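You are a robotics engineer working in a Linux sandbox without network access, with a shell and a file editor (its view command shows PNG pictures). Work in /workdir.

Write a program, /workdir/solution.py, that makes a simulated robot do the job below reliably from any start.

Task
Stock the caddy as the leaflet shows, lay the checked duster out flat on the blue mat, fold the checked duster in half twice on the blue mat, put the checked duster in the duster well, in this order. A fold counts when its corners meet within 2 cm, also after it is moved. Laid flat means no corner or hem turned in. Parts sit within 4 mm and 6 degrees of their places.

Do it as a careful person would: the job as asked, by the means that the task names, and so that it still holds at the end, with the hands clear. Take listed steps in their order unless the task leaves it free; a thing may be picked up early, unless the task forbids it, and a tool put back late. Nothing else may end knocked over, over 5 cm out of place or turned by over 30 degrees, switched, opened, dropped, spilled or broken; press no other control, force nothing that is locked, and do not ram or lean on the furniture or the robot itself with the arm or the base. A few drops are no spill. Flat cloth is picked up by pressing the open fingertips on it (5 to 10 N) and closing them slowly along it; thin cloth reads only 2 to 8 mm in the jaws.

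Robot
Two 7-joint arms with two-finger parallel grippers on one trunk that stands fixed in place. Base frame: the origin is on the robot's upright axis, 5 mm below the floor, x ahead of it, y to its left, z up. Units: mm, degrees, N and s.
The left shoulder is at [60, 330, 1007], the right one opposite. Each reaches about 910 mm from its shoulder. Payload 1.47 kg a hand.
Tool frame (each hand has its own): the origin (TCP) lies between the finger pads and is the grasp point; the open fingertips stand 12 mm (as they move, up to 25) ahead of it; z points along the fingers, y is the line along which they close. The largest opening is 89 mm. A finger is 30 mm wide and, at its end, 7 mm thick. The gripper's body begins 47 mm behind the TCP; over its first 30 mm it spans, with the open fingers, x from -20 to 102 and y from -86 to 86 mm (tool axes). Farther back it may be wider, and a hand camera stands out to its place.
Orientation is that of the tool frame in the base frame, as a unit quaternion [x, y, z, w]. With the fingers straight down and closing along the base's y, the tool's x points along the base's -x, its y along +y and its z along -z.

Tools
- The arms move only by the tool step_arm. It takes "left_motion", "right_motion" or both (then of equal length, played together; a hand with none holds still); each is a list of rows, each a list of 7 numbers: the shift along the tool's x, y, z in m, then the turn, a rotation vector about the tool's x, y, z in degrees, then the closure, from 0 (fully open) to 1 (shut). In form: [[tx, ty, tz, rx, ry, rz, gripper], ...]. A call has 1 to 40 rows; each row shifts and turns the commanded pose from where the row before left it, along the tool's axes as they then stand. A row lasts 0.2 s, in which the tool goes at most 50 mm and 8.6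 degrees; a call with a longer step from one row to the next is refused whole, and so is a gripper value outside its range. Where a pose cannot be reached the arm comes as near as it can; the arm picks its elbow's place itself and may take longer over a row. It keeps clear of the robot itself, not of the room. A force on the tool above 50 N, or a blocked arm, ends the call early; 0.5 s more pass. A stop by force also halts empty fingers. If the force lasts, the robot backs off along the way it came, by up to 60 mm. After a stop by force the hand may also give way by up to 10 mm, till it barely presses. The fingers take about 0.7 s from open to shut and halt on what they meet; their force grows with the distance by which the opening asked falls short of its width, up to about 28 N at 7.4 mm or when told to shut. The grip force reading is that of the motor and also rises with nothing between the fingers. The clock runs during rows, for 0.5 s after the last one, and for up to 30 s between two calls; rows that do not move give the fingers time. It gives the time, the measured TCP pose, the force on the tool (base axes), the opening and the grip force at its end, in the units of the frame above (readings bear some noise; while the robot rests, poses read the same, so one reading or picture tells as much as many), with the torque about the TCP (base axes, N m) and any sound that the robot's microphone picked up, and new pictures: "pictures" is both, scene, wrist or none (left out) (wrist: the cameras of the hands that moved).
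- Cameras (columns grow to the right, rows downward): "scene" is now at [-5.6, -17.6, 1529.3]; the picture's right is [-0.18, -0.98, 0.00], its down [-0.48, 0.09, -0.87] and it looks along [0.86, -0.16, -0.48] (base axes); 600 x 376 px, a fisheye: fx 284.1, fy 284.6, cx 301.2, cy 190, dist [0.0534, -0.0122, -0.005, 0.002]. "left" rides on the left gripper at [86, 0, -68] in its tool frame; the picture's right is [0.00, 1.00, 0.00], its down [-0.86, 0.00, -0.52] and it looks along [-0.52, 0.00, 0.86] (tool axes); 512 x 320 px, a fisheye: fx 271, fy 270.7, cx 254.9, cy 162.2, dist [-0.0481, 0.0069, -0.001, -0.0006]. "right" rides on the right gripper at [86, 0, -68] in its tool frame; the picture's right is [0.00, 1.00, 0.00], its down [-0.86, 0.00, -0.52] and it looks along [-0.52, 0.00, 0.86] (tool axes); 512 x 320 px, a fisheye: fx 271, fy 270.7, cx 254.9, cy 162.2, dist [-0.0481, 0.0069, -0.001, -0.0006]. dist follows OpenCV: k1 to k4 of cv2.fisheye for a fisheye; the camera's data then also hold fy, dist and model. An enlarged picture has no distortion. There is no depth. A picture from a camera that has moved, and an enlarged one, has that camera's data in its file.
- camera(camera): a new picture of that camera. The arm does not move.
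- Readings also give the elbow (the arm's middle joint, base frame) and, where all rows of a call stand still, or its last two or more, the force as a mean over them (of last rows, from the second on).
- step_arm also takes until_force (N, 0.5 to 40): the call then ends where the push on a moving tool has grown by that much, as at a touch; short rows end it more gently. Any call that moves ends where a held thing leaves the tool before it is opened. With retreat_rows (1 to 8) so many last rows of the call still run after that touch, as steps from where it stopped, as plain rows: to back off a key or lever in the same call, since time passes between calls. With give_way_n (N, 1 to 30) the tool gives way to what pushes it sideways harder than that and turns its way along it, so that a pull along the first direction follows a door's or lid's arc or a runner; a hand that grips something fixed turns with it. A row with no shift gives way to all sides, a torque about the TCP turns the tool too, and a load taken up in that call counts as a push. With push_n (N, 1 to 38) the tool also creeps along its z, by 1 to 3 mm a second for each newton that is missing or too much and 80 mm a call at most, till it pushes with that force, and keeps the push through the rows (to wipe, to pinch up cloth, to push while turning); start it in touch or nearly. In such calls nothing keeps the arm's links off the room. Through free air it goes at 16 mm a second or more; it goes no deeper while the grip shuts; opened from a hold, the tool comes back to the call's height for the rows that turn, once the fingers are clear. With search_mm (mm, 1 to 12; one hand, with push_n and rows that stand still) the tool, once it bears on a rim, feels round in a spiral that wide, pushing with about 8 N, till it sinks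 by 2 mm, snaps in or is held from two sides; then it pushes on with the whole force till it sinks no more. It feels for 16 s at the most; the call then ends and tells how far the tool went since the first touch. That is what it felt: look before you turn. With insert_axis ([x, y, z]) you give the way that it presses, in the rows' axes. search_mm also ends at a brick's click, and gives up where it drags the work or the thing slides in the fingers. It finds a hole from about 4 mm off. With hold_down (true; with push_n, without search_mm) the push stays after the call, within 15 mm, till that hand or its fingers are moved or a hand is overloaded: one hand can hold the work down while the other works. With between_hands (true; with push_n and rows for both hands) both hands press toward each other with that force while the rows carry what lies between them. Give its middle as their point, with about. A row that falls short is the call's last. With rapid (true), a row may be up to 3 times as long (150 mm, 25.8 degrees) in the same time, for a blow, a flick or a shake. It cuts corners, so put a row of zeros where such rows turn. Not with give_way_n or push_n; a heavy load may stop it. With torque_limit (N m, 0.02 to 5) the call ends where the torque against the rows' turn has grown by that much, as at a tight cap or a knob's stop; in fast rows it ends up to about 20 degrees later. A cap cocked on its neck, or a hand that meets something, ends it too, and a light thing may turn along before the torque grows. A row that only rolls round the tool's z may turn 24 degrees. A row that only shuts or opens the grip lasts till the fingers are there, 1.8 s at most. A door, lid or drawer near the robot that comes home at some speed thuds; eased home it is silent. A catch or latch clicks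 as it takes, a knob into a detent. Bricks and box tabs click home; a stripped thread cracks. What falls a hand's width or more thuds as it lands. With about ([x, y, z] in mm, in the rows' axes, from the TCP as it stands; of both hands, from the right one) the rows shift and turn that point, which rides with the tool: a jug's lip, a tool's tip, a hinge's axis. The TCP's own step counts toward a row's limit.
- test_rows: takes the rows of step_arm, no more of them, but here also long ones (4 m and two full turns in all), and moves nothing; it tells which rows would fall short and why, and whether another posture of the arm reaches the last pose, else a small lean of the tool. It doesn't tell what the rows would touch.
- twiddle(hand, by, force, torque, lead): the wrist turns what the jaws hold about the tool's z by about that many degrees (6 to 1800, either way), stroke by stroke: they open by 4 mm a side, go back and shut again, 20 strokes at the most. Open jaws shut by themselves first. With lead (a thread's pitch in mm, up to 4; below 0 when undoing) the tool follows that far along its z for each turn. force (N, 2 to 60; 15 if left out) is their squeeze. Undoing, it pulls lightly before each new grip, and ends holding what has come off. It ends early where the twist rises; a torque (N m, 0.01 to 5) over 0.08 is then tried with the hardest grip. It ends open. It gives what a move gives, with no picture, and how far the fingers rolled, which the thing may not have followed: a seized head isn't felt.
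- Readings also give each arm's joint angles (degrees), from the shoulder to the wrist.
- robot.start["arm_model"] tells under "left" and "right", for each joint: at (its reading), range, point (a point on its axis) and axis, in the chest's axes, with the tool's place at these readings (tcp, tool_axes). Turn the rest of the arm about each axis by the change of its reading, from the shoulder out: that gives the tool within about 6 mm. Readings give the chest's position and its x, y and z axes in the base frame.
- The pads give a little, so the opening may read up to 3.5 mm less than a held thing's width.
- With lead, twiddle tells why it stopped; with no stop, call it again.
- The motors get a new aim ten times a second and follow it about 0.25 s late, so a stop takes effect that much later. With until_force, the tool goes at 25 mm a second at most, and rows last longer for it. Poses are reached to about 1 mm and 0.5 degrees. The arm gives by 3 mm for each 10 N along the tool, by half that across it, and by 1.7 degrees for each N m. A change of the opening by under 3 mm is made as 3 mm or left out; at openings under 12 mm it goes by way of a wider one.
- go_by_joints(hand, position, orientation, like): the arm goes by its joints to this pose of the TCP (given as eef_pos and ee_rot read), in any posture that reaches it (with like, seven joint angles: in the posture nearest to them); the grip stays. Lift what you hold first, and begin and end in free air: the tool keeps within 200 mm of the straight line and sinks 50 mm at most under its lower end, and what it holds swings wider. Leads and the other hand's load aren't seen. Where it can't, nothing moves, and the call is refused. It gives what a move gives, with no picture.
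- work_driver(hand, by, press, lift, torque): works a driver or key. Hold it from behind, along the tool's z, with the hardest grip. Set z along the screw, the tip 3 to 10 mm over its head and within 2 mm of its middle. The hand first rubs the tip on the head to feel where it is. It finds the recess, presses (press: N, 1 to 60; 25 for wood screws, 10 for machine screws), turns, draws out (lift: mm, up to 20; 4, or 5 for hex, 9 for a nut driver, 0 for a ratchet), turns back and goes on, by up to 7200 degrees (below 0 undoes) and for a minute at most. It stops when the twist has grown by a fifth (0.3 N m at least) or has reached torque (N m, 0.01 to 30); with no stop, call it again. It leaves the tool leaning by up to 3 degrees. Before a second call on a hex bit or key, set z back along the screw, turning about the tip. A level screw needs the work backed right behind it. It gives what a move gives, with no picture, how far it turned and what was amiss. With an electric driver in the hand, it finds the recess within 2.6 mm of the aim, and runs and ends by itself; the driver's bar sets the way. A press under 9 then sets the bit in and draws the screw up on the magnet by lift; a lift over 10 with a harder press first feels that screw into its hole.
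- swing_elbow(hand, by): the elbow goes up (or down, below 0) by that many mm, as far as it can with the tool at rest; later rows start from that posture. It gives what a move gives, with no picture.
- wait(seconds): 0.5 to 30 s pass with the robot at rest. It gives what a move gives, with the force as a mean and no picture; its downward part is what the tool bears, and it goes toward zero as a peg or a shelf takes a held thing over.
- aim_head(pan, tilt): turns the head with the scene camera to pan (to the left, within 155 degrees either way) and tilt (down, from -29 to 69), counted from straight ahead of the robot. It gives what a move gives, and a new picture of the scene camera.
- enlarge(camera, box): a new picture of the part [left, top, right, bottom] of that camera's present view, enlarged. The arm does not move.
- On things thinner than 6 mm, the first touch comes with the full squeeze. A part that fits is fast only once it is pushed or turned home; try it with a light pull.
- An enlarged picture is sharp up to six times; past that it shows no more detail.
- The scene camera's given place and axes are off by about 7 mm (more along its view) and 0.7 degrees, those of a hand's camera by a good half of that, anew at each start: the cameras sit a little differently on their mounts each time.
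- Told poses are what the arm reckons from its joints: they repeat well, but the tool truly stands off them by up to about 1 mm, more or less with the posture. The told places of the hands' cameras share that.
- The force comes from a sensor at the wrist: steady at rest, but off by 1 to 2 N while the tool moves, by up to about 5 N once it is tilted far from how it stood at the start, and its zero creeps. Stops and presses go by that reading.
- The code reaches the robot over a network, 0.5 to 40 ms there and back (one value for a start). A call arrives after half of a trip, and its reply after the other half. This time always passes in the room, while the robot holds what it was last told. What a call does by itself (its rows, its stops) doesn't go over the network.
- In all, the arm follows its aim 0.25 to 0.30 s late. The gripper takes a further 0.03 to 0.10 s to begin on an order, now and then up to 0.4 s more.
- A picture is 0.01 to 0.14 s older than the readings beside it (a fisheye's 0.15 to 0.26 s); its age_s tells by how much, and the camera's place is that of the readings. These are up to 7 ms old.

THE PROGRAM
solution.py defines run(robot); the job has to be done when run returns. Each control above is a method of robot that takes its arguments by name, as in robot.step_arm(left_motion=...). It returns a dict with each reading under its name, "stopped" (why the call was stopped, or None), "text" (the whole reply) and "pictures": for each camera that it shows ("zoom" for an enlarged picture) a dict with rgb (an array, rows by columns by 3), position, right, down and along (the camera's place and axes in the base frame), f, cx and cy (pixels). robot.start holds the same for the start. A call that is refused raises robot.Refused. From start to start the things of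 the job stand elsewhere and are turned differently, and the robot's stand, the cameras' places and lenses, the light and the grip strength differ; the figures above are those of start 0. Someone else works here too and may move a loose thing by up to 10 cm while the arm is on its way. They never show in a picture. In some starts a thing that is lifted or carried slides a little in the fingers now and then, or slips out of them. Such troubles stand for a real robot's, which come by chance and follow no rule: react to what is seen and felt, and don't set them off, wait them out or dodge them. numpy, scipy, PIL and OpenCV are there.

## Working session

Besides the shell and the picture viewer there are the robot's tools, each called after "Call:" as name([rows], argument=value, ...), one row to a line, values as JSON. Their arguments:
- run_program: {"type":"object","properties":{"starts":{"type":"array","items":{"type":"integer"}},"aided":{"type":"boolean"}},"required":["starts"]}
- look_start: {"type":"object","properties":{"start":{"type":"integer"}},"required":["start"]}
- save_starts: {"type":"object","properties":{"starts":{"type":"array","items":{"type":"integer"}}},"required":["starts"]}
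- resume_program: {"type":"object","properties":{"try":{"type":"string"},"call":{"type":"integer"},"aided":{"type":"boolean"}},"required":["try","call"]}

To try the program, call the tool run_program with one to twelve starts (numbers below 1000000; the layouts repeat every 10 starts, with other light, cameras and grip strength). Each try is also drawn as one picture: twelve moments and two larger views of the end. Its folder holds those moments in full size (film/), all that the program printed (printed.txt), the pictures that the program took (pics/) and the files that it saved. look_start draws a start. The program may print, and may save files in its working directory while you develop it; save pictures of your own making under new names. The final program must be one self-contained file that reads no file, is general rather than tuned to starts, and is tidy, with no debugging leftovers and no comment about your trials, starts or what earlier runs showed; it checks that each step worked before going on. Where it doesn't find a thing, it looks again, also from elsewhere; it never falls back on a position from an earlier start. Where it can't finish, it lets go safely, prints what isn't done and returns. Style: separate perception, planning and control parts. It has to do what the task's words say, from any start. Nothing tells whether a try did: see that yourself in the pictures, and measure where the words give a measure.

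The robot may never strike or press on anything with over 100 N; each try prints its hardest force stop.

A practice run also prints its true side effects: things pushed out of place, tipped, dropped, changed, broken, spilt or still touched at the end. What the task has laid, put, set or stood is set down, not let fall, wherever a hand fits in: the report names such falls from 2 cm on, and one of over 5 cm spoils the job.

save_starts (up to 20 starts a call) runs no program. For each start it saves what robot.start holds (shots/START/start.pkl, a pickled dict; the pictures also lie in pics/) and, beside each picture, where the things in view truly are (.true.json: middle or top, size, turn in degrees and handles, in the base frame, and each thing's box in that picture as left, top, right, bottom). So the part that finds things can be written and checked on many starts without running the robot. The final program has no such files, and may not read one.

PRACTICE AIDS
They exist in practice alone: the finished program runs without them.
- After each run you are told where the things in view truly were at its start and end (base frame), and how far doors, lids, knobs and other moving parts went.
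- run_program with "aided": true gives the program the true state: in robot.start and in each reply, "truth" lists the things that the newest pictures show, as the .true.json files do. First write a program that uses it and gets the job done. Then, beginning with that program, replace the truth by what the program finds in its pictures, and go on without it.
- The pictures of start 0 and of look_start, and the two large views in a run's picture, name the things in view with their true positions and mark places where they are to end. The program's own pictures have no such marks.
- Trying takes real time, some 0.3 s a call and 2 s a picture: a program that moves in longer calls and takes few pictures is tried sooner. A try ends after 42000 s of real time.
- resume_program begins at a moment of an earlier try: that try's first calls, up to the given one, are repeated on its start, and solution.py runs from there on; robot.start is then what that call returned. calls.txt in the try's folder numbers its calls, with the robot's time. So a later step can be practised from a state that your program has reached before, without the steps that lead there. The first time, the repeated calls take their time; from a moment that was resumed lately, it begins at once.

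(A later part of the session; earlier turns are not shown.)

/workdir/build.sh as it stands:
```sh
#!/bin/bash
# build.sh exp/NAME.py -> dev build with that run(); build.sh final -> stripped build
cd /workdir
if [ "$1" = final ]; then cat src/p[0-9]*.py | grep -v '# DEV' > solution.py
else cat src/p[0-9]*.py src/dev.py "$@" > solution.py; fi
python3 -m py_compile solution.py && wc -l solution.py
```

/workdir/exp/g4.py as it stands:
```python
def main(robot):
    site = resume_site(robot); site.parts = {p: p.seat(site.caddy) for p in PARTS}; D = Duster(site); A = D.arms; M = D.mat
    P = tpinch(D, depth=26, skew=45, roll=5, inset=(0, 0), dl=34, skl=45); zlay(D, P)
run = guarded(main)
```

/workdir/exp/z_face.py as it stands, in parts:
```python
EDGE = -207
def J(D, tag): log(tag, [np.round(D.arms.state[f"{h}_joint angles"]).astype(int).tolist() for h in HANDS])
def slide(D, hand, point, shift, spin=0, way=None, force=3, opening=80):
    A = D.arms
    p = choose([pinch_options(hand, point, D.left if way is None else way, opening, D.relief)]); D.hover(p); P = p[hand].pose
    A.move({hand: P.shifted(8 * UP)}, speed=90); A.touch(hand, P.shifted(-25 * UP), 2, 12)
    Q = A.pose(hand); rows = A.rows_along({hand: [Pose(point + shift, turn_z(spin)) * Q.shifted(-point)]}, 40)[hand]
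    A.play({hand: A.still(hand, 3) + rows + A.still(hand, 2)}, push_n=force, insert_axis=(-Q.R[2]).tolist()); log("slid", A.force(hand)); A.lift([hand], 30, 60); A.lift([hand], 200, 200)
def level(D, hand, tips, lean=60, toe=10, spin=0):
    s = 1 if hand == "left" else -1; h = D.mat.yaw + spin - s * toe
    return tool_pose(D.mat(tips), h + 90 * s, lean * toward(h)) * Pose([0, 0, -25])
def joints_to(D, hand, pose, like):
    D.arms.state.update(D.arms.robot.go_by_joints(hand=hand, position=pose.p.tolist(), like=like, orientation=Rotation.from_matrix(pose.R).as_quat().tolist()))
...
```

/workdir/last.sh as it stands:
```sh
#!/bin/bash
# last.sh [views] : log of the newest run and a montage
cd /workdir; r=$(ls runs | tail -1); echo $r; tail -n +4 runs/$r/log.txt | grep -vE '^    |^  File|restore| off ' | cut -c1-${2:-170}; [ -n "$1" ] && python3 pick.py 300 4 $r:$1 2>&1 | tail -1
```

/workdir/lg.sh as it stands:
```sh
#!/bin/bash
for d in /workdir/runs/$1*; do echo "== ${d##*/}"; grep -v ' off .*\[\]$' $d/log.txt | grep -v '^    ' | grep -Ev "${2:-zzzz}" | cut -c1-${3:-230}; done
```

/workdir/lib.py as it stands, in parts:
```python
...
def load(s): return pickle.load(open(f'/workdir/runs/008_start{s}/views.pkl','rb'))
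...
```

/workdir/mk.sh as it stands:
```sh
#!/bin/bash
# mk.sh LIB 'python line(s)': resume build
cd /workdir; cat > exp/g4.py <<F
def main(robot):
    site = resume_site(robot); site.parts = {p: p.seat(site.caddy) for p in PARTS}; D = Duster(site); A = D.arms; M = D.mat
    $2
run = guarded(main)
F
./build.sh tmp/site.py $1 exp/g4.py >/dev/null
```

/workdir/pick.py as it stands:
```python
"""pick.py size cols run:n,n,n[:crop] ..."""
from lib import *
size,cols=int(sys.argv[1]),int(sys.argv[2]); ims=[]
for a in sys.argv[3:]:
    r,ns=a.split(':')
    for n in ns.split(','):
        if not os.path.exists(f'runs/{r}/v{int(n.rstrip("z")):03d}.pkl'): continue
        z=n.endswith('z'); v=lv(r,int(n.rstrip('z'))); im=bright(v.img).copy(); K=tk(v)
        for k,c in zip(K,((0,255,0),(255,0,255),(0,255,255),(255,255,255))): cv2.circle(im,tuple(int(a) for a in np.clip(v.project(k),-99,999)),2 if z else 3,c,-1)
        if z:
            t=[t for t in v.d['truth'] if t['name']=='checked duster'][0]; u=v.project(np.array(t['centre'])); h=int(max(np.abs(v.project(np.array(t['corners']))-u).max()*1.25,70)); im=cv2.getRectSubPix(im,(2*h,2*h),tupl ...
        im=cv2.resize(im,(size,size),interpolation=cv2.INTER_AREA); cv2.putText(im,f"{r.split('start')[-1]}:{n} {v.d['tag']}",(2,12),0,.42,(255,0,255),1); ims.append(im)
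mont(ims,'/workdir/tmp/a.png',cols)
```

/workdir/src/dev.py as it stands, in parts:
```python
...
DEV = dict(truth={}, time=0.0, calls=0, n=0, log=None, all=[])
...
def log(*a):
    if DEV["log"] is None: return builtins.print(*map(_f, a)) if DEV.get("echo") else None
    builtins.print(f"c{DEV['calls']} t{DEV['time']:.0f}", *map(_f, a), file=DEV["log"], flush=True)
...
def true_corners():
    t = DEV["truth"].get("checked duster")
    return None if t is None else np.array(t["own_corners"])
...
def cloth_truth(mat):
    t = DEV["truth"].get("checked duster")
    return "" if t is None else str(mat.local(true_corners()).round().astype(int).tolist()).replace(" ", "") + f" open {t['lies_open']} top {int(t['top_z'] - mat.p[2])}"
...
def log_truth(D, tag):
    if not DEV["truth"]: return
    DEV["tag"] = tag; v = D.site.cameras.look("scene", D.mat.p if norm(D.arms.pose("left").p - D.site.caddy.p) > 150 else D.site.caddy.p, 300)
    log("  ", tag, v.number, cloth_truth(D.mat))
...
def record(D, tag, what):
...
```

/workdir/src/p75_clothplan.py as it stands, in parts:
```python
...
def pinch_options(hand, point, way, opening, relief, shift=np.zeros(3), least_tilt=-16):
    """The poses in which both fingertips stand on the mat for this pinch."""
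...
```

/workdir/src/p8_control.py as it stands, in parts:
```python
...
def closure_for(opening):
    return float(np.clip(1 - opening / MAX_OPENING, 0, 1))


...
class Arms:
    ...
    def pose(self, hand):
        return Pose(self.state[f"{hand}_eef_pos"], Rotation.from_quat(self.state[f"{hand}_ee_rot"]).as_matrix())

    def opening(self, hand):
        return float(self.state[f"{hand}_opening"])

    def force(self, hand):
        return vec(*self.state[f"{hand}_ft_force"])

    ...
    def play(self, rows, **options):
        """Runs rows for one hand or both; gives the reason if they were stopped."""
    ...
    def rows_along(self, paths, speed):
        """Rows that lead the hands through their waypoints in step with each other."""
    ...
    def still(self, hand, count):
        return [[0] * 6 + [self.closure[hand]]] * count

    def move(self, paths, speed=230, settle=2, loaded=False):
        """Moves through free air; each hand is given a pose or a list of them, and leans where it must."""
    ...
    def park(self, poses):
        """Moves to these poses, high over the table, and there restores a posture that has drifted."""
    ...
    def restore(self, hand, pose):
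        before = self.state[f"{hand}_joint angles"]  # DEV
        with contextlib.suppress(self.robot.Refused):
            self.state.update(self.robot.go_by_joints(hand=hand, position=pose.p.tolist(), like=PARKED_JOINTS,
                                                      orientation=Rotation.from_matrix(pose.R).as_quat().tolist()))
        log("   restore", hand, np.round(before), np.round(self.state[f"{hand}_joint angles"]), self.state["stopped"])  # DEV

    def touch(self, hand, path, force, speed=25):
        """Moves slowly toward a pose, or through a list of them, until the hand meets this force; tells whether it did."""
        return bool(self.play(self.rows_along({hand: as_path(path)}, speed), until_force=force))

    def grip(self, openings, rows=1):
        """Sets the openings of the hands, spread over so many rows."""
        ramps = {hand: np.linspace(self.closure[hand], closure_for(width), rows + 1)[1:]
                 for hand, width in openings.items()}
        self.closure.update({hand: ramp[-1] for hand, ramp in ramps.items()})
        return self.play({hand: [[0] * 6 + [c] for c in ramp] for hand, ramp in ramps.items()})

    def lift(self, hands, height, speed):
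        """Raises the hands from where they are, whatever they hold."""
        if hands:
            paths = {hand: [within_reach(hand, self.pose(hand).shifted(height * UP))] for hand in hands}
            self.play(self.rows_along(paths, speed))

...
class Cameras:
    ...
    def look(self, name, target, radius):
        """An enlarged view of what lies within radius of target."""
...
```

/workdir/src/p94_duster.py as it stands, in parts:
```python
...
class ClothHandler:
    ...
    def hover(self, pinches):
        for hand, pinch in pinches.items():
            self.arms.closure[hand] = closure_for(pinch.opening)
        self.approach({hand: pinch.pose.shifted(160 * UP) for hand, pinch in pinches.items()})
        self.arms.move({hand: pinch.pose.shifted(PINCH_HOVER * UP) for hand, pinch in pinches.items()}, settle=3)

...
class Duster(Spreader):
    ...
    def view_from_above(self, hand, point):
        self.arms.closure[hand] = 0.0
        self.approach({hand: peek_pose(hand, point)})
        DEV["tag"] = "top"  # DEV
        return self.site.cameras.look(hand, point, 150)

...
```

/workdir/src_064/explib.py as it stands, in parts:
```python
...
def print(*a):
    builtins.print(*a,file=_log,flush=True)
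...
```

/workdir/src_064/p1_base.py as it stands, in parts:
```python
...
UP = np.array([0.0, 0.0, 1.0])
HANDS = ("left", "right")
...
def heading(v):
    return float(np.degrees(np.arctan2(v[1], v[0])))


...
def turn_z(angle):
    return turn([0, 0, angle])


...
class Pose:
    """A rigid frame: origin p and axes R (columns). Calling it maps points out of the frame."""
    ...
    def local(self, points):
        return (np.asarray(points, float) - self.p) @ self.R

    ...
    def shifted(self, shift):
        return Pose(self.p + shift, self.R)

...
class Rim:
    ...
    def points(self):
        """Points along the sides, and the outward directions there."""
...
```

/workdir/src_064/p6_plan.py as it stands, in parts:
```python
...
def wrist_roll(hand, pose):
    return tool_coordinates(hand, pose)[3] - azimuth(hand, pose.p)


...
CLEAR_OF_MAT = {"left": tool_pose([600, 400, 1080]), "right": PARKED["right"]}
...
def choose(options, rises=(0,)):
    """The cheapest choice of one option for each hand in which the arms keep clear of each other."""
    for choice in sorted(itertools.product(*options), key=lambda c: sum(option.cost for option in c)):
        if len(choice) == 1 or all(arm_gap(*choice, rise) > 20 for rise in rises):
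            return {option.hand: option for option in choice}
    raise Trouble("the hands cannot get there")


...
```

View /workdir/tmp/a.png

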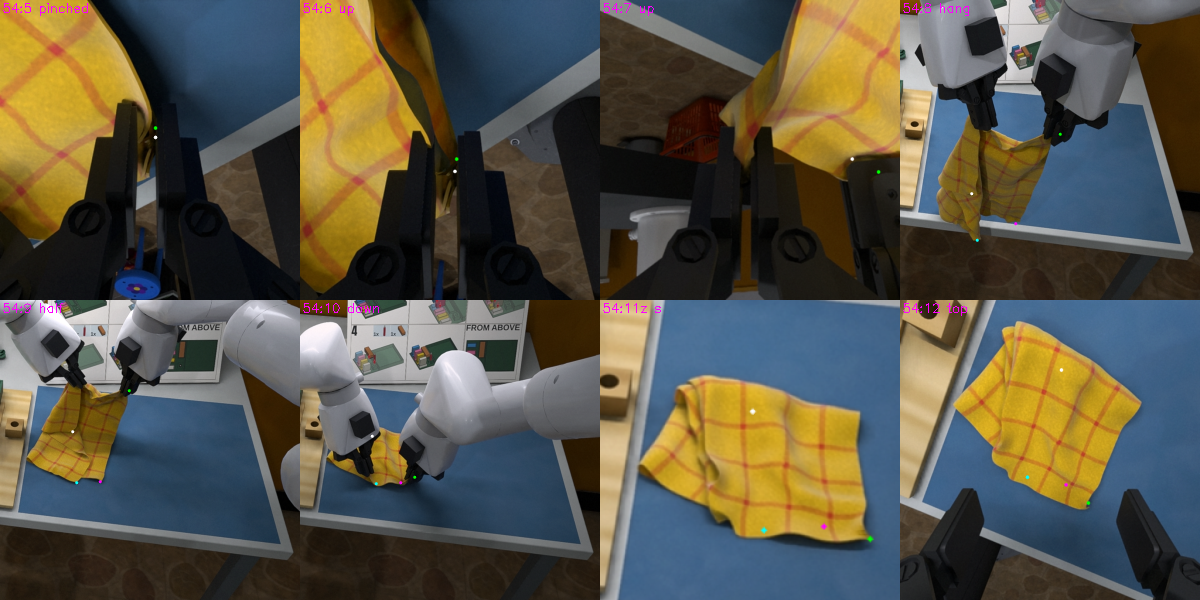

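```bash
cd /workdir
cat exp/z_face.py; ./lg.sh 060 foot 220; ls runs/060_start54 runs/060_start54/film
```

```text
EDGE = -207
def J(D, tag): log(tag, [np.round(D.arms.state[f"{h}_joint angles"]).astype(int).tolist() for h in HANDS])
def slide(D, hand, point, shift, spin=0, way=None, force=3, opening=80):
    A = D.arms
    p = choose([pinch_options(hand, point, D.left if way is None else way, opening, D.relief)]); D.hover(p); P = p[hand].pose
    A.move({hand: P.shifted(8 * UP)}, speed=90); A.touch(hand, P.shifted(-25 * UP), 2, 12)
    Q = A.pose(hand); rows = A.rows_along({hand: [Pose(point + shift, turn_z(spin)) * Q.shifted(-point)]}, 40)[hand]
    A.play({hand: A.still(hand, 3) + rows + A.still(hand, 2)}, push_n=force, insert_axis=(-Q.R[2]).tolist()); log("slid", A.force(hand)); A.lift([hand], 30, 60); A.lift([hand], 200, 200)
def level(D, hand, tips, lean=60, toe=10, spin=0):
    s = 1 if hand == "left" else -1; h = D.mat.yaw + spin - s * toe
    return tool_pose(D.mat(tips), h + 90 * s, lean * toward(h)) * Pose([0, 0, -25])
def joints_to(D, hand, pose, like):
    D.arms.state.update(D.arms.robot.go_by_joints(hand=hand, position=pose.p.tolist(), like=like, orientation=Rotation.from_matrix(pose.R).as_quat().tolist()))
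def face_grip(D, ys):
    A = D.arms
    for h in HANDS: joints_to(D, h, level(D, h, (-150, ys[h] + (40 if h == "left" else -40), 220)), [40, -10, 0, 130, 0, -50, 90])
    J(D, "bent"); A.closure = {h: closure_for(50) for h in HANDS}
    A.move({h: [level(D, h, (EDGE - 40, ys[h], 90)), level(D, h, (EDGE - 32, ys[h], -6))] for h in HANDS}, speed=120); J(D, "low")
    A.move({h: level(D, h, (EDGE + 5, ys[h], -6)) for h in HANDS}, speed=40, settle=3); J(D, "in")
    DEV["tag"] = "in"; [D.site.cameras.look(h, A.pose(h)([0, 0, 20]), 70) for h in HANDS]
    rows = A.rows_along({h: [level(D, h, (EDGE - 7, ys[h], 1))] for h in HANDS}, 9)
    for h in HANDS:
        for r, c in zip(rows[h], np.linspace(A.closure[h], 1, len(rows[h]) + 1)[1:]): r[6] = c
        A.closure[h] = 1.0; rows[h] += A.still(h, 2)
    A.play(rows); log("gripped", [A.opening(h) for h in HANDS], [A.force(h) for h in HANDS]); log_truth(D, "gripped")
    DEV["tag"] = "shut"; [D.site.cameras.look(h, A.pose(h)([0, 0, 20]), 70) for h in HANDS]
def zfold(D, strip, over=30):
    A, M = D.arms, D.mat; c = M.local([k.p for k in strip.corners]); near = (c[0] + c[3]) / 2
    slide(D, "right", M(near + [100, 0, 0]), (EDGE - over - near[0]) * D.ahead, -heading(c[1] + c[2] - c[0] - c[3])); A.park(CLEAR_OF_MAT); log_truth(D, "slid")
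    ys = {"left": c[3][1] - 20, "right": c[0][1] + 17}; face_grip(D, ys)
    K = true_corners(); held = np.argsort(K[:, 0])[:2]; free = np.argsort(K[:, 0])[2:]; off = M.local(K[held].mean(0)) - [EDGE - 7, 0, 0]; depth = np.hypot(off[0], off[2])
    route = lambda pts, dy=0: {h: [level(D, h, (x, ys[h] + dy, z), l) for x, z, l in pts] for h in HANDS}
    A.move(route([(-190, 120, 70), (-120, 285, 75), (-240, 285, 70), (-240, 200, 70), (-120, 110, 75), (0, 85, 75), (75, 85, 78)]), speed=110, loaded=True); J(D, "far")
    A.move(route([(-35, 120, 70)]), speed=90, loaded=True, settle=3)
    log_truth(D, "half"); DEV["tag"] = "free"; f = true_corners()[free].mean(0); D.site.cameras.look("left", f, 90)
    t = M.local(f); x = t[0] + depth
    A.move(route([(x + 55, 65, 65), (x + 18, 28, 60), (x, 13, 60)], t[1] - off[1]), speed=70, loaded=True); log_truth(D, "down")
    A.grip({h: 14 for h in HANDS}); A.aims.clear()
    A.move(route([(x - 45, 22, 60), (x - 50, 200, 60)], t[1] - off[1]), speed=70); J(D, "up")
    for h in HANDS: A.restore(h, CLEAR_OF_MAT[h])
    square = D.look(); record(D, "F2", square); D.view_from_above(square.middle); return square
== 060_start54
c5 t491 LOOK 1 share 0.54 [298 143 298 149] rag 4 | [[-170,145,-2],[108,141,-2],[117,151,7],[-173,153,0]] open 0.53 top 11
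c7 t492 LOOK 2 share 0.54 [299 144 298 148] rag 4 | [[-170,145,-2],[108,141,-2],[117,151,7],[-173,153,0]] open 0.53 top 11
c12 t505 slid [ 1.5 -0.5  3.2]
c16 t511    slid 3 [[-210,146,-27],[47,141,-2],[55,152,7],[-221,154,-23]] open 0.48 top 7
c18 t518 bent [[5 24 56 125 71 -56 37] [16 -6 12 158 28 -33 76]]
c19 t521 low [[32 61 36 124 50 -82 67] [28 50 12 154 27 -86 93]]
c20 t523 in [[30 60 34 120 47 -77 65] [26 49 10 150 23 -80 90]]
c23 t526 gripped [0.00 2.30] [[-0.5 -0.5  0. ] [ 0.5 -1.   0.2]]
c24 t526    gripped 6 [[-208,142,-31],[36,134,-2],[45,144,7],[-219,145,-31]] open 0.45 top 7
c28 t536 far [[28 72 18 73 34 -53 55] [16 59 4 102 9 -59 84]]
c30 t538    half 9 [[-24,42,1],[-128,4,6],[-133,32,-2],[-51,47,3]] open 0.18 top 120
c33 t542    down 11 [[-32,0,2],[-130,27,6],[-116,52,-2],[-70,7,4]] open 0.22 top 32
c35 t548 up [[43 48 36 81 82 -63 19] [1 -6 0 163 -13 -37 96]]
c36 t552    restore left [ 43.  48.  36.  81.  82. -63.  19.] [-10.  14.   3.  81.  -1.  85.  -7.] None
c37 t555    restore right [  1.  -6.   0. 163. -13. -37.  96.] [-28.  15.  -0.  77.   0.  89. -28.] None
c39 t556 LOOK 12 share 0.24 [ 62 132 200 213] rag 19 | [[-51,6,2],[-154,26,4],[-140,52,-2],[-91,9,5]] open 0.22 top 32
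c39 t556 RESULT F2 105.00
runs/060_start54:
calls.txt
film
film.png
log.txt
pics
printed.txt
rec.pkl
solution.py
states.pkl
v001.pkl
v002.pkl
v003.pkl
v004.pkl
v005.pkl
v006.pkl
v007.pkl
v008.pkl
v009.pkl
v010.pkl
v011.pkl
v012.pkl
v013.pkl

runs/060_start54/film:
00_489s.png
01_489s.png
02_490s.png
03_490s.png
04_490s.png
05_518s.png
06_518s.png
07_548s.png
08_548s.png
09_548s.png
10_560s.png
11_560s.png
```

```bash
cd /workdir && cat src/p2_models.py | sed -n 1,200p | grep -n -A42 'def hand_boxes\|^HAND_BALLS\|def fingertip_lead' | head -75; python3 -c "
import pickle,glob
s=pickle.load(open(glob.glob('shots/*/start.pkl')[0],'rb'))
for h in ('left','right'):
    m=s['arm_model'][h]; print({k:v for k,v in m.items() if k!='joints'} if 'joints' in m else list(m)); print(m.get('joints'))
"; python3 pick.py 300 4 060_start54:3,4,5,6
```

```text
164:def fingertip_lead(opening):
165-    """How far the fingertips stand ahead of the TCP."""
166-    return float(np.interp(opening, (0, 25, 45, 70, 89), (25, 24.5, 22.5, 18, 12)))
167-
168-
169:def hand_boxes(opening):
170-    """A hand's shape in its tool frame."""
171-    tip, gap, boxes = fingertip_lead(opening), opening / 2, []
172-    for s in (-1, 1):
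173-        boxes += [Box.spanning((-15, 15), (s * gap, s * (gap + 11)), (tip - 38, tip), "finger"),
174-                  Box(Pose([0, s * (gap + 22), tip - 62], turn([35 * s, 0, 0])), vec(26, 16, 52), "finger"),
175-                  Box.spanning((-8, 8), (0, s * (gap + 42)), (tip - 95, tip - 77))]
176-    return boxes + [Box.spanning((-23, 23), (-50, 50), (-90, -45)), Box.spanning((-38, 38), (-48, 48), (-250, -90)),
177-                    Box.spanning((-56, -30), (-18, 18), (-117, -75)), Box.spanning((66, 107), (-18, 18), (-97, -57))]
178-
179-
180-@functools.lru_cache(maxsize=None)
181-def hand_points(opening):
182-    """Points all over a hand's surface in its tool frame, with some room round all but the fingers."""
183-    points = []
184-    for box in hand_boxes(opening):
185-        size, spacing = (box.size, 5) if box.kind == "finger" else (box.size + 10, 10)
186-        grid = np.array(list(itertools.product(*(np.linspace(-1, 1, int(s / spacing) + 2) for s in size))))
187-        points.append(box.pose(grid[np.abs(grid).max(1) == 1] * size / 2))
188-    return np.vstack(points)
189-
190-
191-# A nearly shut hand as balls (x, y, z, radius) in its tool frame.
192:HAND_BALLS = np.array([(0, 0, 5, 24), (0, -25, -45, 32), (0, 25, -45, 32), (0, 0, -90, 48), (0, 0, -140, 48),
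193-                       (0, 0, -195, 48), (0, 0, -247, 52), (-43, 0, -96, 26), (86, 0, -77, 28)], float)
194-ARM_RADIUS = 52.0
['at', 'range', 'point', 'axis', 'slides', 'tcp', 'tool_axes']
None
['at', 'range', 'point', 'axis', 'slides', 'tcp', 'tool_axes']
None
```

View /workdir/tmp/a.png

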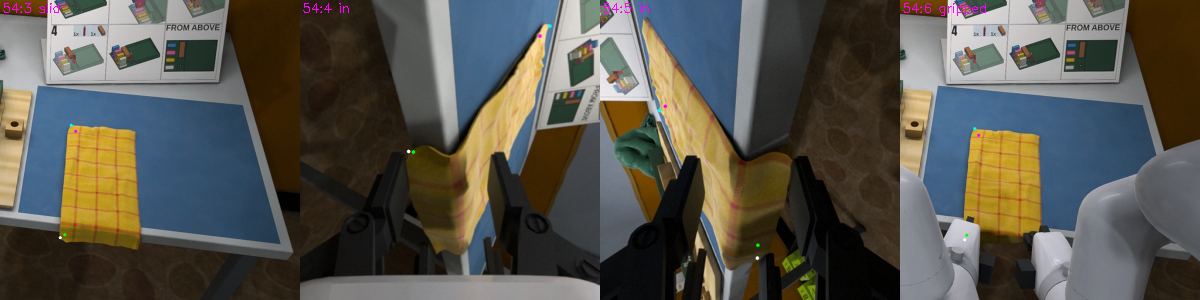

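```bash
cd /workdir && sed -n 1,13p exp/z_face.py > exp/fz.py && cat >> exp/fz.py <<'E'
def wrists(D, tag, r=60):
    DEV["tag"] = tag; v = [D.site.cameras.look(h, D.arms.pose(h)([0, 0, 25]), r).number for h in HANDS]
    log("  ", tag, v, cloth_truth(D.mat), [D.mat.local(D.arms.pose(h)([0, 0, 25])) for h in HANDS], [D.arms.opening(h) for h in HANDS], [D.arms.force(h) for h in HANDS])
def face_grip(D, ys, lean=75, gap=2, z=-2):
    A = D.arms
    for h in HANDS: joints_to(D, h, level(D, h, (-150, ys[h] + (40 if h == "left" else -40), 220)), [40, -10, 0, 130, 0, -50, 90])
    J(D, "bent"); A.closure = {h: closure_for(44) for h in HANDS}
    A.move({h: [level(D, h, (EDGE - 30, ys[h], 90), lean), level(D, h, (EDGE - 30, ys[h], z), lean)] for h in HANDS}, speed=120, settle=3); J(D, "low"); wrists(D, "before")
    A.move({h: level(D, h, (EDGE - gap, ys[h], z), lean) for h in HANDS}, speed=40, settle=3); J(D, "in"); wrists(D, "in")
    A.grip({h: 0 for h in HANDS}, 8); wrists(D, "shut")
def zfold(D, strip, over=17):
    A, M = D.arms, D.mat; c = M.local([k.p for k in strip.corners]); near = (c[0] + c[3]) / 2
    slide(D, "right", M(near + [100, 0, 0]), (EDGE - over - near[0]) * D.ahead, 90 - heading(c[3] - c[0])); A.park(CLEAR_OF_MAT); log_truth(D, "slid")
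    ys = {"left": c[3][1] - 16, "right": c[0][1] + 22}; face_grip(D, ys)
    K = true_corners(); held = np.argsort(K[:, 0])[:2]; free = np.argsort(K[:, 0])[2:]; off = M.local(K[held].mean(0)) - [EDGE - 2, 0, 0]; depth = -off[0]
    route = lambda pts, dy=0: {h: [level(D, h, (x, ys[h] + dy, z), l) for x, z, l in pts] for h in HANDS}
    A.move(route([(EDGE - 4, 40, 70), (-190, 120, 70), (-120, 300, 75), (-235, 300, 70)]), speed=110, loaded=True); log_truth(D, "hang")
    A.move(route([(-235, 220, 70), (-130, 150, 72), (-10, 135, 72)]), speed=90, loaded=True, settle=3); J(D, "far")
    log_truth(D, "half"); f = true_corners()[free].mean(0)
    t = M.local(f); x = t[0] + depth
    A.move(route([(x + 60, 65, 65), (x + 18, 26, 58), (x, 14, 58)], t[1] - off[1]), speed=70, loaded=True); wrists(D, "down")
    A.grip({h: 14 for h in HANDS}); A.aims.clear()
    A.move(route([(x - 35, 26, 58), (x - 40, 200, 60)], t[1] - off[1]), speed=70); J(D, "up")
    for h in HANDS: A.restore(h, CLEAR_OF_MAT[h])
    square = D.look(); record(D, "F2", square); D.view_from_above("right", square.middle); return square
E
./mk.sh exp/fz.py 'zfold(D, D.look())'
```

```text
(no output)
```

Call:
resume_program(try="074_start54", call=277, aided=true)

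```text
start 54: the program ran to its end; ended at 609 s after 19 calls; force stops 0; side effects: none; picture: runs/082_start54/film.png
truly, at the start (base frame, mm): chalk carton middle [520.0, 564.0, 801.0], turned 79.0 degrees; chalk carton middle [561.0, 451.0, 801.0], turned -90.0 degrees; chalk carton middle [553.0, 174.0, 801.0], turned 165.0 degrees; chalk carton middle [562.0, 275.0, 801.0], turned -90.0 degrees; board rubber middle [626.0, 75.0, 776.0], turned 177.0 degrees; chalk holder middle [716.0, 105.0, 810.0], turned -90.0 degrees; checked duster middle [763.0, -196.0, 764.0], its own corners [[747.0, -144.0, 748.0], [671.0, -176.0, 763.0], [808.0, -312.0, 748.0], [799.0, -149.0, 753.0]], 29% lying open; blue mat top [705.0, -169.0, 747.0], turned -90.0 degrees; duster well top [735.0, 260.0, 763.0], turned -90.0 degrees; caddy kit board middle [687.0, 331.0, 765.0], turned -90.0 degrees; blackboard caddy middle [735.0, 331.0, 776.0], turned -90.0 degrees
truly, at the end (base frame, mm): chalk carton middle [758.0, 475.0, 806.0], turned 90.0 degrees; chalk carton middle [653.0, 475.0, 806.0], turned -90.0 degrees; chalk carton middle [810.0, 475.0, 806.0], turned -90.0 degrees; chalk carton middle [705.0, 475.0, 806.0], turned -90.0 degrees; board rubber middle [780.0, 398.0, 781.0], turned -90.0 degrees; chalk holder middle [666.0, 397.0, 817.0], turned -77.0 degrees; checked duster middle [626.0, -65.0, 750.0], its own corners [[488.0, -139.0, 749.0], [770.0, -126.0, 755.0], [773.0, -116.0, 748.0], [486.0, -130.0, 744.0]], 48% lying open; blue mat top [705.0, -169.0, 747.0], turned -90.0 degrees; duster well top [735.0, 261.0, 763.0], turned -90.0 degrees; caddy kit board middle [687.0, 331.0, 765.0], turned -90.0 degrees
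EXC Trouble('the left hand fell short of its aim')
```

```bash
cd /workdir && ./last.sh 3,5,7,8,9,10,11,12,13,14z,15 240
```

```text
082_start54
c12 t592 slid [ 1.6 -0.8  2.5]
c16 t598    slid 3 [[-216,29,-1],[66,41,5],[69,51,-2],[-218,38,-6]] open 0.48 top 11
c18 t605 bent [[0 25 61 127 70 -57 37] [13 -5 20 155 36 -33 72]]
c19 t609 Traceback (most recent call last):
<run_path>.Trouble: the left hand fell short of its aim
```

View /workdir/tmp/a.png

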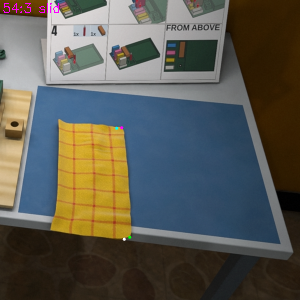

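```bash
cd /workdir && grep ' off ' runs/082_start54/log.txt | cut -c1-500; python3 -c "
import pickle,glob
s=pickle.load(open(glob.glob('shots/*/start.pkl')[0],'rb'))
print(s['arm_model']['left']['range'])"; sed -i 's/def face_grip(D, ys, lean=75, gap=2, z=-2)/def face_grip(D, ys, lean=62, gap=1, z=-2)/' exp/fz.py; sed -i 's/(EDGE - 4, 40, 70), (-190, 120, 70), (-120, 300, 75), (-235, 300, 70)/(EDGE - 2, 40, 62), (-190, 120, 65), (-120, 300, 72), (-235, 300, 68)/' exp/fz.py; ./mk.sh exp/fz.py 'zfold(D, D.look(), 20)'
```

```text
c19 t609    off left [442.3 -14.4 754.   80.2  73.9 -12.7] 27.98 0.17 309.43 [44.70 61.50 20.80 124.90 47.10 -91.50 80.70] [left hand out of reach, approached as far as the arm can: row 10 (row 10: the arm would meet the robot's body; short by 4.0 mm and 0.0 degrees)]
[[-175.0, 175.0], [-116.0, 118.0], [-175.0, 175.0], [-3.0, 181.0], [-175.0, 175.0], [-95.0, 178.0], [-175.0, 175.0]]
```

Call:
resume_program(try="074_start54", call=277, aided=true)

```text
start 54: the program ran to its end; ended at 652 s after 42 calls; force stops 0; side effects: none; picture: runs/083_start54/film.png
truly, at the start (base frame, mm): chalk carton middle [520.0, 564.0, 801.0], turned 79.0 degrees; chalk carton middle [561.0, 451.0, 801.0], turned -90.0 degrees; chalk carton middle [553.0, 174.0, 801.0], turned 165.0 degrees; chalk carton middle [562.0, 275.0, 801.0], turned -90.0 degrees; board rubber middle [626.0, 75.0, 776.0], turned 177.0 degrees; chalk holder middle [716.0, 105.0, 810.0], turned -90.0 degrees; checked duster middle [763.0, -196.0, 764.0], its own corners [[747.0, -144.0, 748.0], [671.0, -176.0, 763.0], [808.0, -312.0, 748.0], [799.0, -149.0, 753.0]], 29% lying open; blue mat top [705.0, -169.0, 747.0], turned -90.0 degrees; duster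 well top [735.0, 260.0, 763.0], turned -90.0 degrees; caddy kit board middle [687.0, 331.0, 765.0], turned -90.0 degrees; blackboard caddy middle [735.0, 331.0, 776.0], turned -90.0 degrees
truly, at the end (base frame, mm): chalk carton middle [758.0, 475.0, 806.0], turned 90.0 degrees; chalk carton middle [653.0, 475.0, 806.0], turned -90.0 degrees; chalk carton middle [810.0, 475.0, 806.0], turned -90.0 degrees; chalk carton middle [705.0, 475.0, 806.0], turned -90.0 degrees; board rubber middle [780.0, 398.0, 781.0], turned -90.0 degrees; chalk holder middle [666.0, 397.0, 817.0], turned -77.0 degrees; checked duster middle [605.0, -70.0, 752.0], its own corners [[538.0, -142.0, 753.0], [548.0, -144.0, 748.0], [538.0, -131.0, 750.0], [536.0, -133.0, 751.0]], 26% lying open; blue mat top [705.0, -169.0, 747.0], turned -90.0 degrees; duster well top [735.0, 261.0, 763.0], turned -90.0 degrees; caddy kit board middle [687.0, 331.0, 765.0], turned -90.0 degrees; blackboard caddy middle [735.0, 332.0, 776.0], turned -90.0 degrees
```

```bash
cd /workdir && ./last.sh 3,5,7,8,9,10,11,12,13,14z,15 240
```

```text
083_start54
c12 t592 slid [ 1.3 -1.2  2.9]
c16 t598    slid 3 [[-219,28,-2],[63,41,5],[67,51,-2],[-221,38,-8]] open 0.48 top 11
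c18 t605 bent [[0 25 61 127 70 -57 37] [14 -5 20 155 36 -33 72]]
c19 t608 low [[34 59 32 127 48 -82 72] [25 53 18 150 30 -88 88]]
c21 t608    before [4 5] [[-219,28,-2],[63,41,5],[67,51,-2],[-221,38,-8]] open 0.48 top 11 [[-237.2  149.7   -1.7] [-236.6   49.1   -2. ]] [43.60 43.90] [[-0.4 -0.3 -0.6] [ 0.4 -1.3 -0.6]]
c22 t610 in [[32 59 30 124 46 -79 70] [24 52 17 147 28 -83 86]]
c24 t610    in [6 7] [[-219,28,-2],[63,41,5],[67,51,-2],[-221,38,-8]] open 0.48 top 11 [[-207.7  149.9   -1.7] [-207.4   49.5   -1.8]] [43.60 43.90] [[-0.4 -0.7 -0.3] [ 0.4 -1.1 -0.6]]
c27 t618    shut [8 9] [[-216,29,4],[63,42,5],[67,51,-2],[-218,39,3]] open 0.48 top 11 [[-207.6  149.9   -0.8] [-207.6   49.6   -1.4]] [3.30 2.60] [[-0.2 -0.6  2.1] [ 0.3 -0.6  0.7]]
c29 t624    hang 10 [[-244,30,304],[-207,38,31],[-218,49,22],[-245,40,303]] open 0.08 top 305
c30 t629 far [[79 59 -50 113 25 -33 121] [13 40 15 125 19 -59 74]]
c31 t629    half 11 [[-20,29,138],[-156,24,-2],[-166,38,2],[-21,39,137]] open 0.3 top 139
c34 t633    down [12 13] [[-161,26,21],[-156,24,-2],[-166,37,2],[-163,36,20]] open 0.26 top 21 [[-153.7  146.9   13.1] [-153.9   46.2   14. ]] [3.30 2.60] [[-0.5 -1.7 -0.6] [ 0.6  0.1 -0.8]]
c36 t638 up [[129 41 -78 140 43 -12 104] [16 -2 29 157 49 -40 69]]
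c40 t648 LOOK 14 share 0.28 [155 148 154 147] rag 3 | [[-166,26,3],[-156,24,-2],[-166,37,0],[-168,35,1]] open 0.26 top 15
c40 t648 RESULT F2 17.00
```

View /workdir/tmp/a.png

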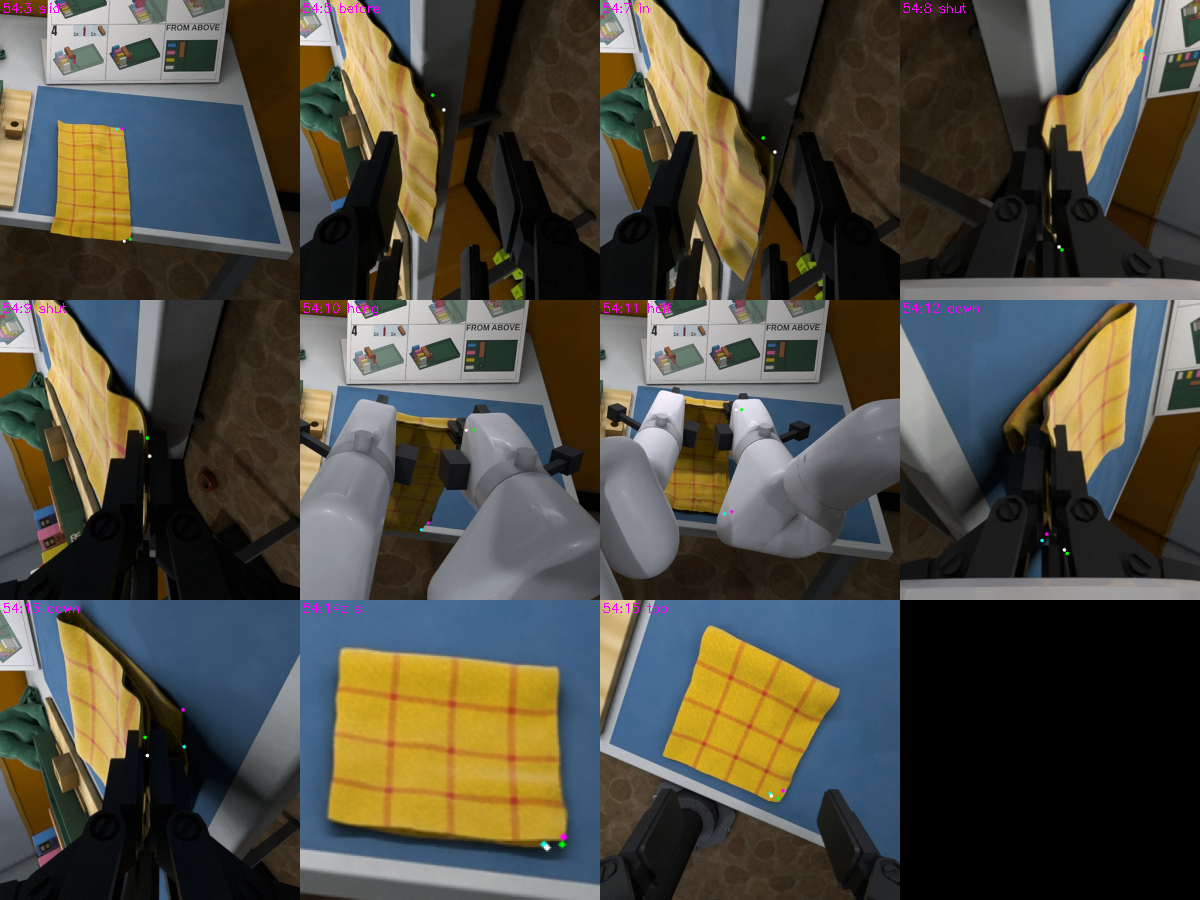

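```bash
cd /workdir
cp exp/fz.py exp/fz1.py; cat >> exp/fz.py <<'E'
def slide2(D, points, motions, force=3, opening=60):
    """points: hand->point; motions: list of Pose (base->base)"""
    A = D.arms
    P = choose([[p for p in pinch_options(h, q, D.left, opening, D.relief) if abs(wrist_roll(h, p.pose) + motions[-1].yaw) < 140] for h, q in points.items()]); D.hover(P)
    A.move({h: p.pose.shifted(8 * UP) for h, p in P.items()}, speed=90)
    for h, p in P.items(): A.touch(h, p.pose.shifted(-25 * UP), 2, 12)
    rows = A.rows_along({h: [m * A.pose(h) for m in motions] for h in P}, 40)
    A.play({h: A.still(h, 3) + r + A.still(h, 2) for h, r in rows.items()}, push_n=force, insert_axis=[0, 0, 1]); log("slid", [A.force(h) for h in P]); A.lift(P, 30, 60); A.lift(P, 200, 200)
def about(p, q, spin): return Pose(q, turn_z(spin)) * Pose(-p)
def zfold2(D, sheet, tag, over=19, lean=58):
    A, M = D.arms, D.mat; c = M.local([k.p for k in sheet.corners]); near = (c[0] + c[3]) / 2; wide = c[3][1] - c[0][1] > 200
    pts = {"left": M(c[3] + [60, -50, 0]), "right": M(c[0] + [60, 50, 0])} if wide else {"right": M(near + [80, 0, 0])}
    slide2(D, pts, [about(M(near), M([EDGE - over, near[1], 0]), 90 - heading(c[3] - c[0]))]); A.park(CLEAR_OF_MAT); log_truth(D, "slid")
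    ys = {"left": c[3][1] - 20, "right": c[0][1] + 20}; face_grip(D, ys, lean)
    K = M.local(true_corners()); held = np.argsort(K[:, 0])[:2]; free = np.argsort(K[:, 0])[2:]; off = K[held].mean(0) - [EDGE - 1, 0, 0]; depth = -off[0]
    route = lambda pts, dx=0, dy=0: {h: [level(D, h, (x + s * dx, ys[h] + dy, z), l) for x, z, l in pts] for h, s in zip(HANDS, (1, -1))}
    A.move(route([(EDGE - 2, 40, lean), (-190, 120, 62), (-120, 300, 68), (-235, 300, 64)]), speed=110, loaded=True); log_truth(D, "hang")
    A.move(route([(-235, 220, 64), (-130, 150, 68), (0, 135, 70)]), speed=90, loaded=True, settle=3); J(D, "far")
    log_truth(D, "half"); F = M.local(true_corners()[free]); F = F[np.argsort(F[:, 1])]; t = F.mean(0); x = t[0] + depth + 3; dx = (F[1, 0] - F[0, 0]) / 2 * wide * 0.88
    A.move(route([(x + 55, 62, 62)], dx, t[1] - off[1]), speed=70, loaded=True, settle=3)
    DEV["tag"] = "aim"; [D.site.cameras.look(h, M([t[0], ys[h] + s * 20, 0]), 90) for h, s in zip(HANDS, (1, -1))]; log("aim", DEV["n"], cloth_truth(M))
    A.move(route([(x + 18, 26, 58), (x, 14, 58)], dx, t[1] - off[1]), speed=70, loaded=True); wrists(D, "down")
    A.grip({h: 14 for h in HANDS}); A.aims.clear()
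    A.move(route([(x - 35, 26, 58), (x - 30, 200, 60)], dx, t[1] - off[1]), speed=70); J(D, "up")
    for h in HANDS: A.restore(h, CLEAR_OF_MAT[h])
    square = D.look(); record(D, tag, square); return square
def quarter(D, strip):
    M = D.mat; c = np.mean([k.p for k in strip.corners], 0); m = M.local(c)
    slide2(D, {"left": c}, [about(c, M([-50, m[1], 0]), 5), about(c, M([-35, m[1], 0]), 45), about(c, M([-35, 100, 0]), 90)], opening=80)
    return D.look()
E
./mk.sh exp/fz.py 's = zfold2(D, D.look(), "F1"); s = quarter(D, s); zfold2(D, s, "F2")'
```

```text
(no output)
```

Call:
resume_program(try="074_start54", call=260, aided=true)

```text
start 54: the program ran to its end; ended at 695 s after 91 calls; force stops 0; side effects: none; picture: runs/084_start54/film.png
truly, at the start (base frame, mm): chalk carton middle [520.0, 564.0, 801.0], turned 79.0 degrees; chalk carton middle [561.0, 451.0, 801.0], turned -90.0 degrees; chalk carton middle [553.0, 174.0, 801.0], turned 165.0 degrees; chalk carton middle [562.0, 275.0, 801.0], turned -90.0 degrees; board rubber middle [626.0, 75.0, 776.0], turned 177.0 degrees; chalk holder middle [716.0, 105.0, 810.0], turned -90.0 degrees; checked duster middle [763.0, -196.0, 764.0], its own corners [[747.0, -144.0, 748.0], [671.0, -176.0, 763.0], [808.0, -312.0, 748.0], [799.0, -149.0, 753.0]], 29% lying open; blue mat top [705.0, -169.0, 747.0], turned -90.0 degrees; duster well top [735.0, 260.0, 763.0], turned -90.0 degrees; caddy kit board middle [687.0, 331.0, 765.0], turned -90.0 degrees; blackboard caddy middle [735.0, 331.0, 776.0], turned -90.0 degrees
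truly, at the end (base frame, mm): chalk carton middle [758.0, 475.0, 806.0], turned 90.0 degrees; chalk carton middle [653.0, 475.0, 806.0], turned -90.0 degrees; chalk carton middle [810.0, 475.0, 806.0], turned -90.0 degrees; chalk carton middle [705.0, 475.0, 806.0], turned -90.0 degrees; board rubber middle [780.0, 398.0, 781.0], turned -90.0 degrees; chalk holder middle [666.0, 397.0, 817.0], turned -77.0 degrees; checked duster middle [640.0, -137.0, 752.0], its own corners [[524.0, -25.0, 749.0], [565.0, -300.0, 757.0], [627.0, -198.0, 749.0], [714.0, 21.0, 771.0]], 57% lying open; blue mat top [705.0, -169.0, 747.0], turned -90.0 degrees; duster well top [735.0, 261.0, 763.0], turned -90.0 degrees; caddy kit board middle [687.0, 331.0, 765.0], turned -90.0 degrees; blackboard caddy middle [735.0, 332.0, 776.0], turned -90.0 degrees
```

```bash
cd /workdir && ./last.sh 3,10,11,12,13,16,17,27,28,31z 240
```

```text
084_start54
c8 t544 LOOK 2 share 1.05 [293 292 300 290] rag 6 | [[-180,178,-2],[-158,-101,3],[123,-84,1],[110,203,-1]] open 0.97 top 6
c14 t558 slid [[ 0.3 -0.3  2.9] [ 1.3 -0.6  2.5]]
c18 t564    slid 3 [[-219,177,-9],[-223,-101,-9],[60,-108,2],[70,178,-1]] open 0.96 top 5
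c20 t570 bent [[57 11 -4 133 70 -39 51] [10 -11 -16 162 -25 -32 100]]
c21 t573 low [[62 46 3 134 54 -60 89] [14 49 -3 162 1 -89 93]]
c23 t573    before [4 5] [[-219,177,-9],[-223,-101,-9],[60,-108,2],[70,178,-1]] open 0.96 top 5 [[-237.2  163.3   -2. ] [-236.9  -87.6   -2.6]] [43.90 43.90] [[-0.3 -0.2  0. ] [ 0.6 -1.6 -0.6]]
c24 t576 in [[59 47 1 131 52 -57 88] [13 47 -4 159 -1 -83 93]]
c26 t576    in [6 7] [[-219,177,-9],[-223,-101,-8],[60,-108,2],[70,178,-1]] open 0.96 top 5 [[-208.5  161.9   -1.9] [-207.3  -86.9   -1.8]] [43.90 43.90] [[-0.3 -0.2  0. ] [ 0.5 -1.1 -0.8]]
c29 t584    shut [8 9] [[-216,174,4],[-222,-97,3],[60,-108,2],[68,179,-1]] open 0.95 top 9 [[-208.4  162.    -1.9] [-207.4  -86.8   -1.8]] [2.00 9.90] [[-0.2 -0.2  0. ] [ 0.5 -1.2 -0.7]]
c31 t589    hang 10 [[-243,176,305],[-250,-95,303],[-228,-108,31],[-204,177,29]] open 0.13 top 308
c32 t594 far [[49 46 -11 107 39 -43 79] [5 34 -1 131 -8 -55 92]]
c33 t594    half 11 [[-8,175,139],[-15,-97,136],[-164,-94,-2],[-151,191,-2]] open 0.6 top 141
c36 t597 aim 13 [[-90,184,68],[-109,-87,66],[-164,-94,-2],[-151,191,-2]] open 0.55 top 71
c39 t599    down [14 15] [[-145,185,20],[-165,-88,19],[-164,-94,-2],[-151,191,-2]] open 0.5 top 23 [[-137.7  173.6   14.5] [-150.1  -77.7   13.8]] [2.00 10.60] [[-0.3 -0.4 -0.1] [ 1.  -0.9 -0.4]]
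c41 t604 up [[60 16 -2 130 73 -42 52] [9 -12 1 168 0 -37 90]]
c45 t612 LOOK 16 share 0.41 [277 192 266 105] rag 30 | [[-180,107,8],[-194,-108,24],[-212,-72,-95],[-142,160,-2]] open 0.41 top 30
c45 t612 RESULT F1 126.00
c50 t624 slid [[-1.2 -0.2  3.4]]
c54 t630 LOOK 17 share 0.49 [141 265 169 266] rag 17 | [[-148,107,7],[-155,-119,19],[-217,-73,-59],[-113,160,-2]] open 0.48 top 28
c60 t645 slid [[ 0.4 -0.6  3.1] [ 0.5 -0.8  3.1]]
c64 t651    slid 18 [[-221,115,5],[-137,-101,15],[-213,-95,-55],[-206,179,-2]] open 0.46 top 28
c66 t658 bent [[-3 25 63 128 69 -57 37] [9 -11 -4 163 -8 -32 93]]
c67 t661 low [[26 60 40 128 48 -82 65] [16 48 5 161 10 -88 92]]
c69 t661    before [19 20] [[-221,115,5],[-137,-101,15],[-213,-95,-55],[-206,179,-2]] open 0.46 top 28 [[-236.8  155.9   -2.7] [-237.3  -50.5   -1.6]] [43.60 43.90] [[-0.3 -0.4 -0.4] [ 0.5 -1.1 -0.2]]
c70 t664 in [[25 59 38 125 47 -78 62] [15 46 4 157 8 -82 91]]
c72 t664    in [21 22] [[-221,115,5],[-137,-101,15],[-213,-95,-55],[-206,179,-2]] open 0.46 top 28 [[-208.3  154.4   -2.1] [-207.1  -49.6   -1.8]] [43.60 43.90] [[-0.5  0.1 -0.6] [ 0.3 -1.  -0.4]]
c75 t666    shut [23 24] [[-221,116,5],[-136,-100,16],[-217,-95,-47],[-207,179,4]] open 0.46 top 28 [[-207.7  154.4   -0.4] [-207.4  -49.6   -1.9]] [2.00 1.30] [[ 0.3 -0.1  2.1] [ 0.3 -1.  -0.6]]
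c77 t671    hang 25 [[-202,129,22],[-228,-93,50],[-262,-76,255],[-233,181,300]] open 0.14 top 301
c78 t676 far [[18 53 33 100 42 -58 46] [4 35 6 131 1 -56 86]]
c79 t676    half 26 [[-180,143,-1],[-139,-133,6],[-15,-96,93],[1,182,134]] open 0.59 top 136
c82 t679 aim 28 [[-181,143,-1],[-139,-132,7],[-59,-47,10],[60,191,60]] open 0.63 top 64
c85 t681    down [29 30] [[-179,143,-1],[-139,-132,7],[-82,-36,-1],[5,193,14]] open 0.54 top 20 [[  4.3 166.1  10.9] [-115.9  -34.4   15.3]] [2.00 1.30] [[-2.9 -4.8 -0.5] [ 2.9  3.1 -0.2]]
c87 t688 up [[18 37 34 99 72 -44 25] [8 -4 12 160 15 -35 84]]
c91 t695 LOOK 31 share 0.62 [139 288 225 289] rag 12 | [[-179,143,-1],[-139,-132,7],[-77,-30,-1],[11,189,21]] open 0.57 top 27
c91 t695 RESULT F2 354.00
```

View /workdir/tmp/a.png

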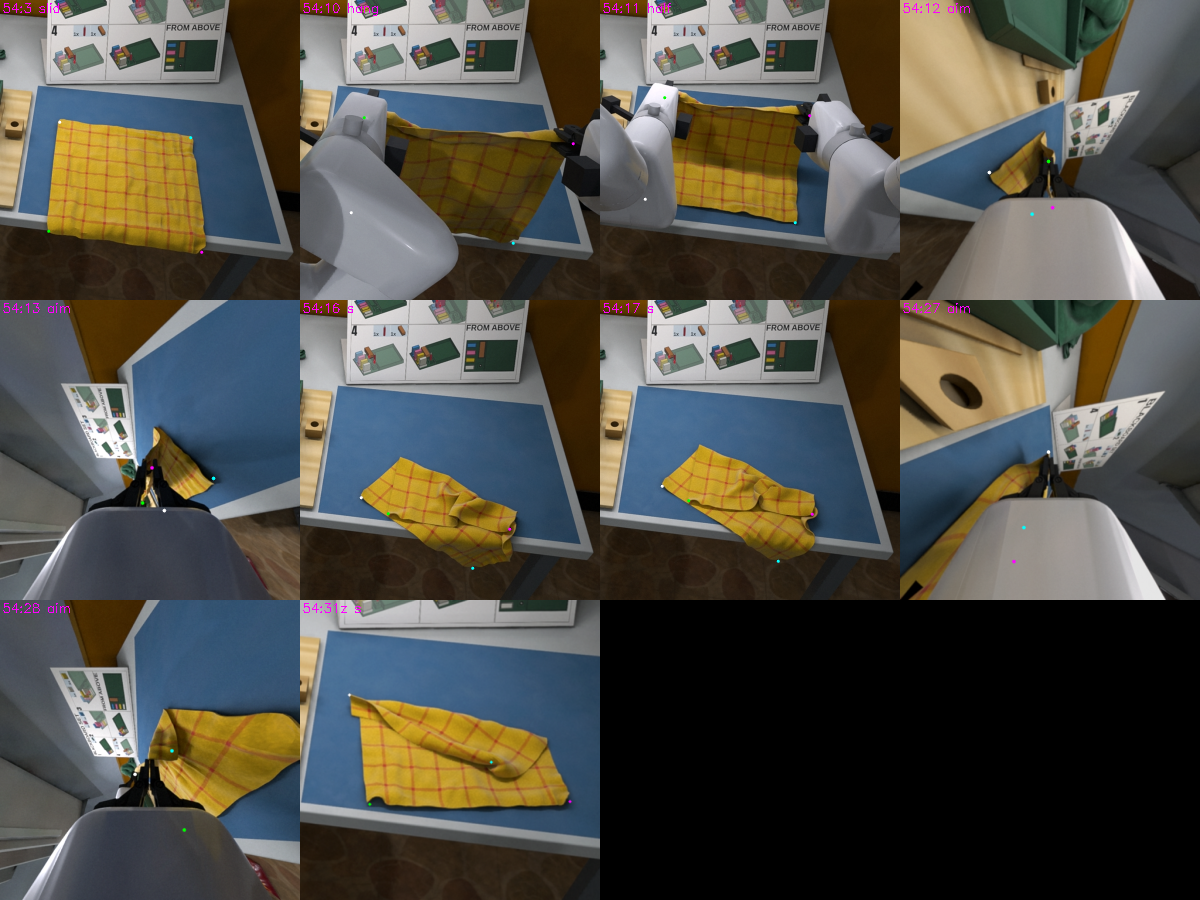

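```bash
cd /workdir && python3 pick.py 380 3 084_start54:5,7,9,15,6,8
```

```text
(no output)
```

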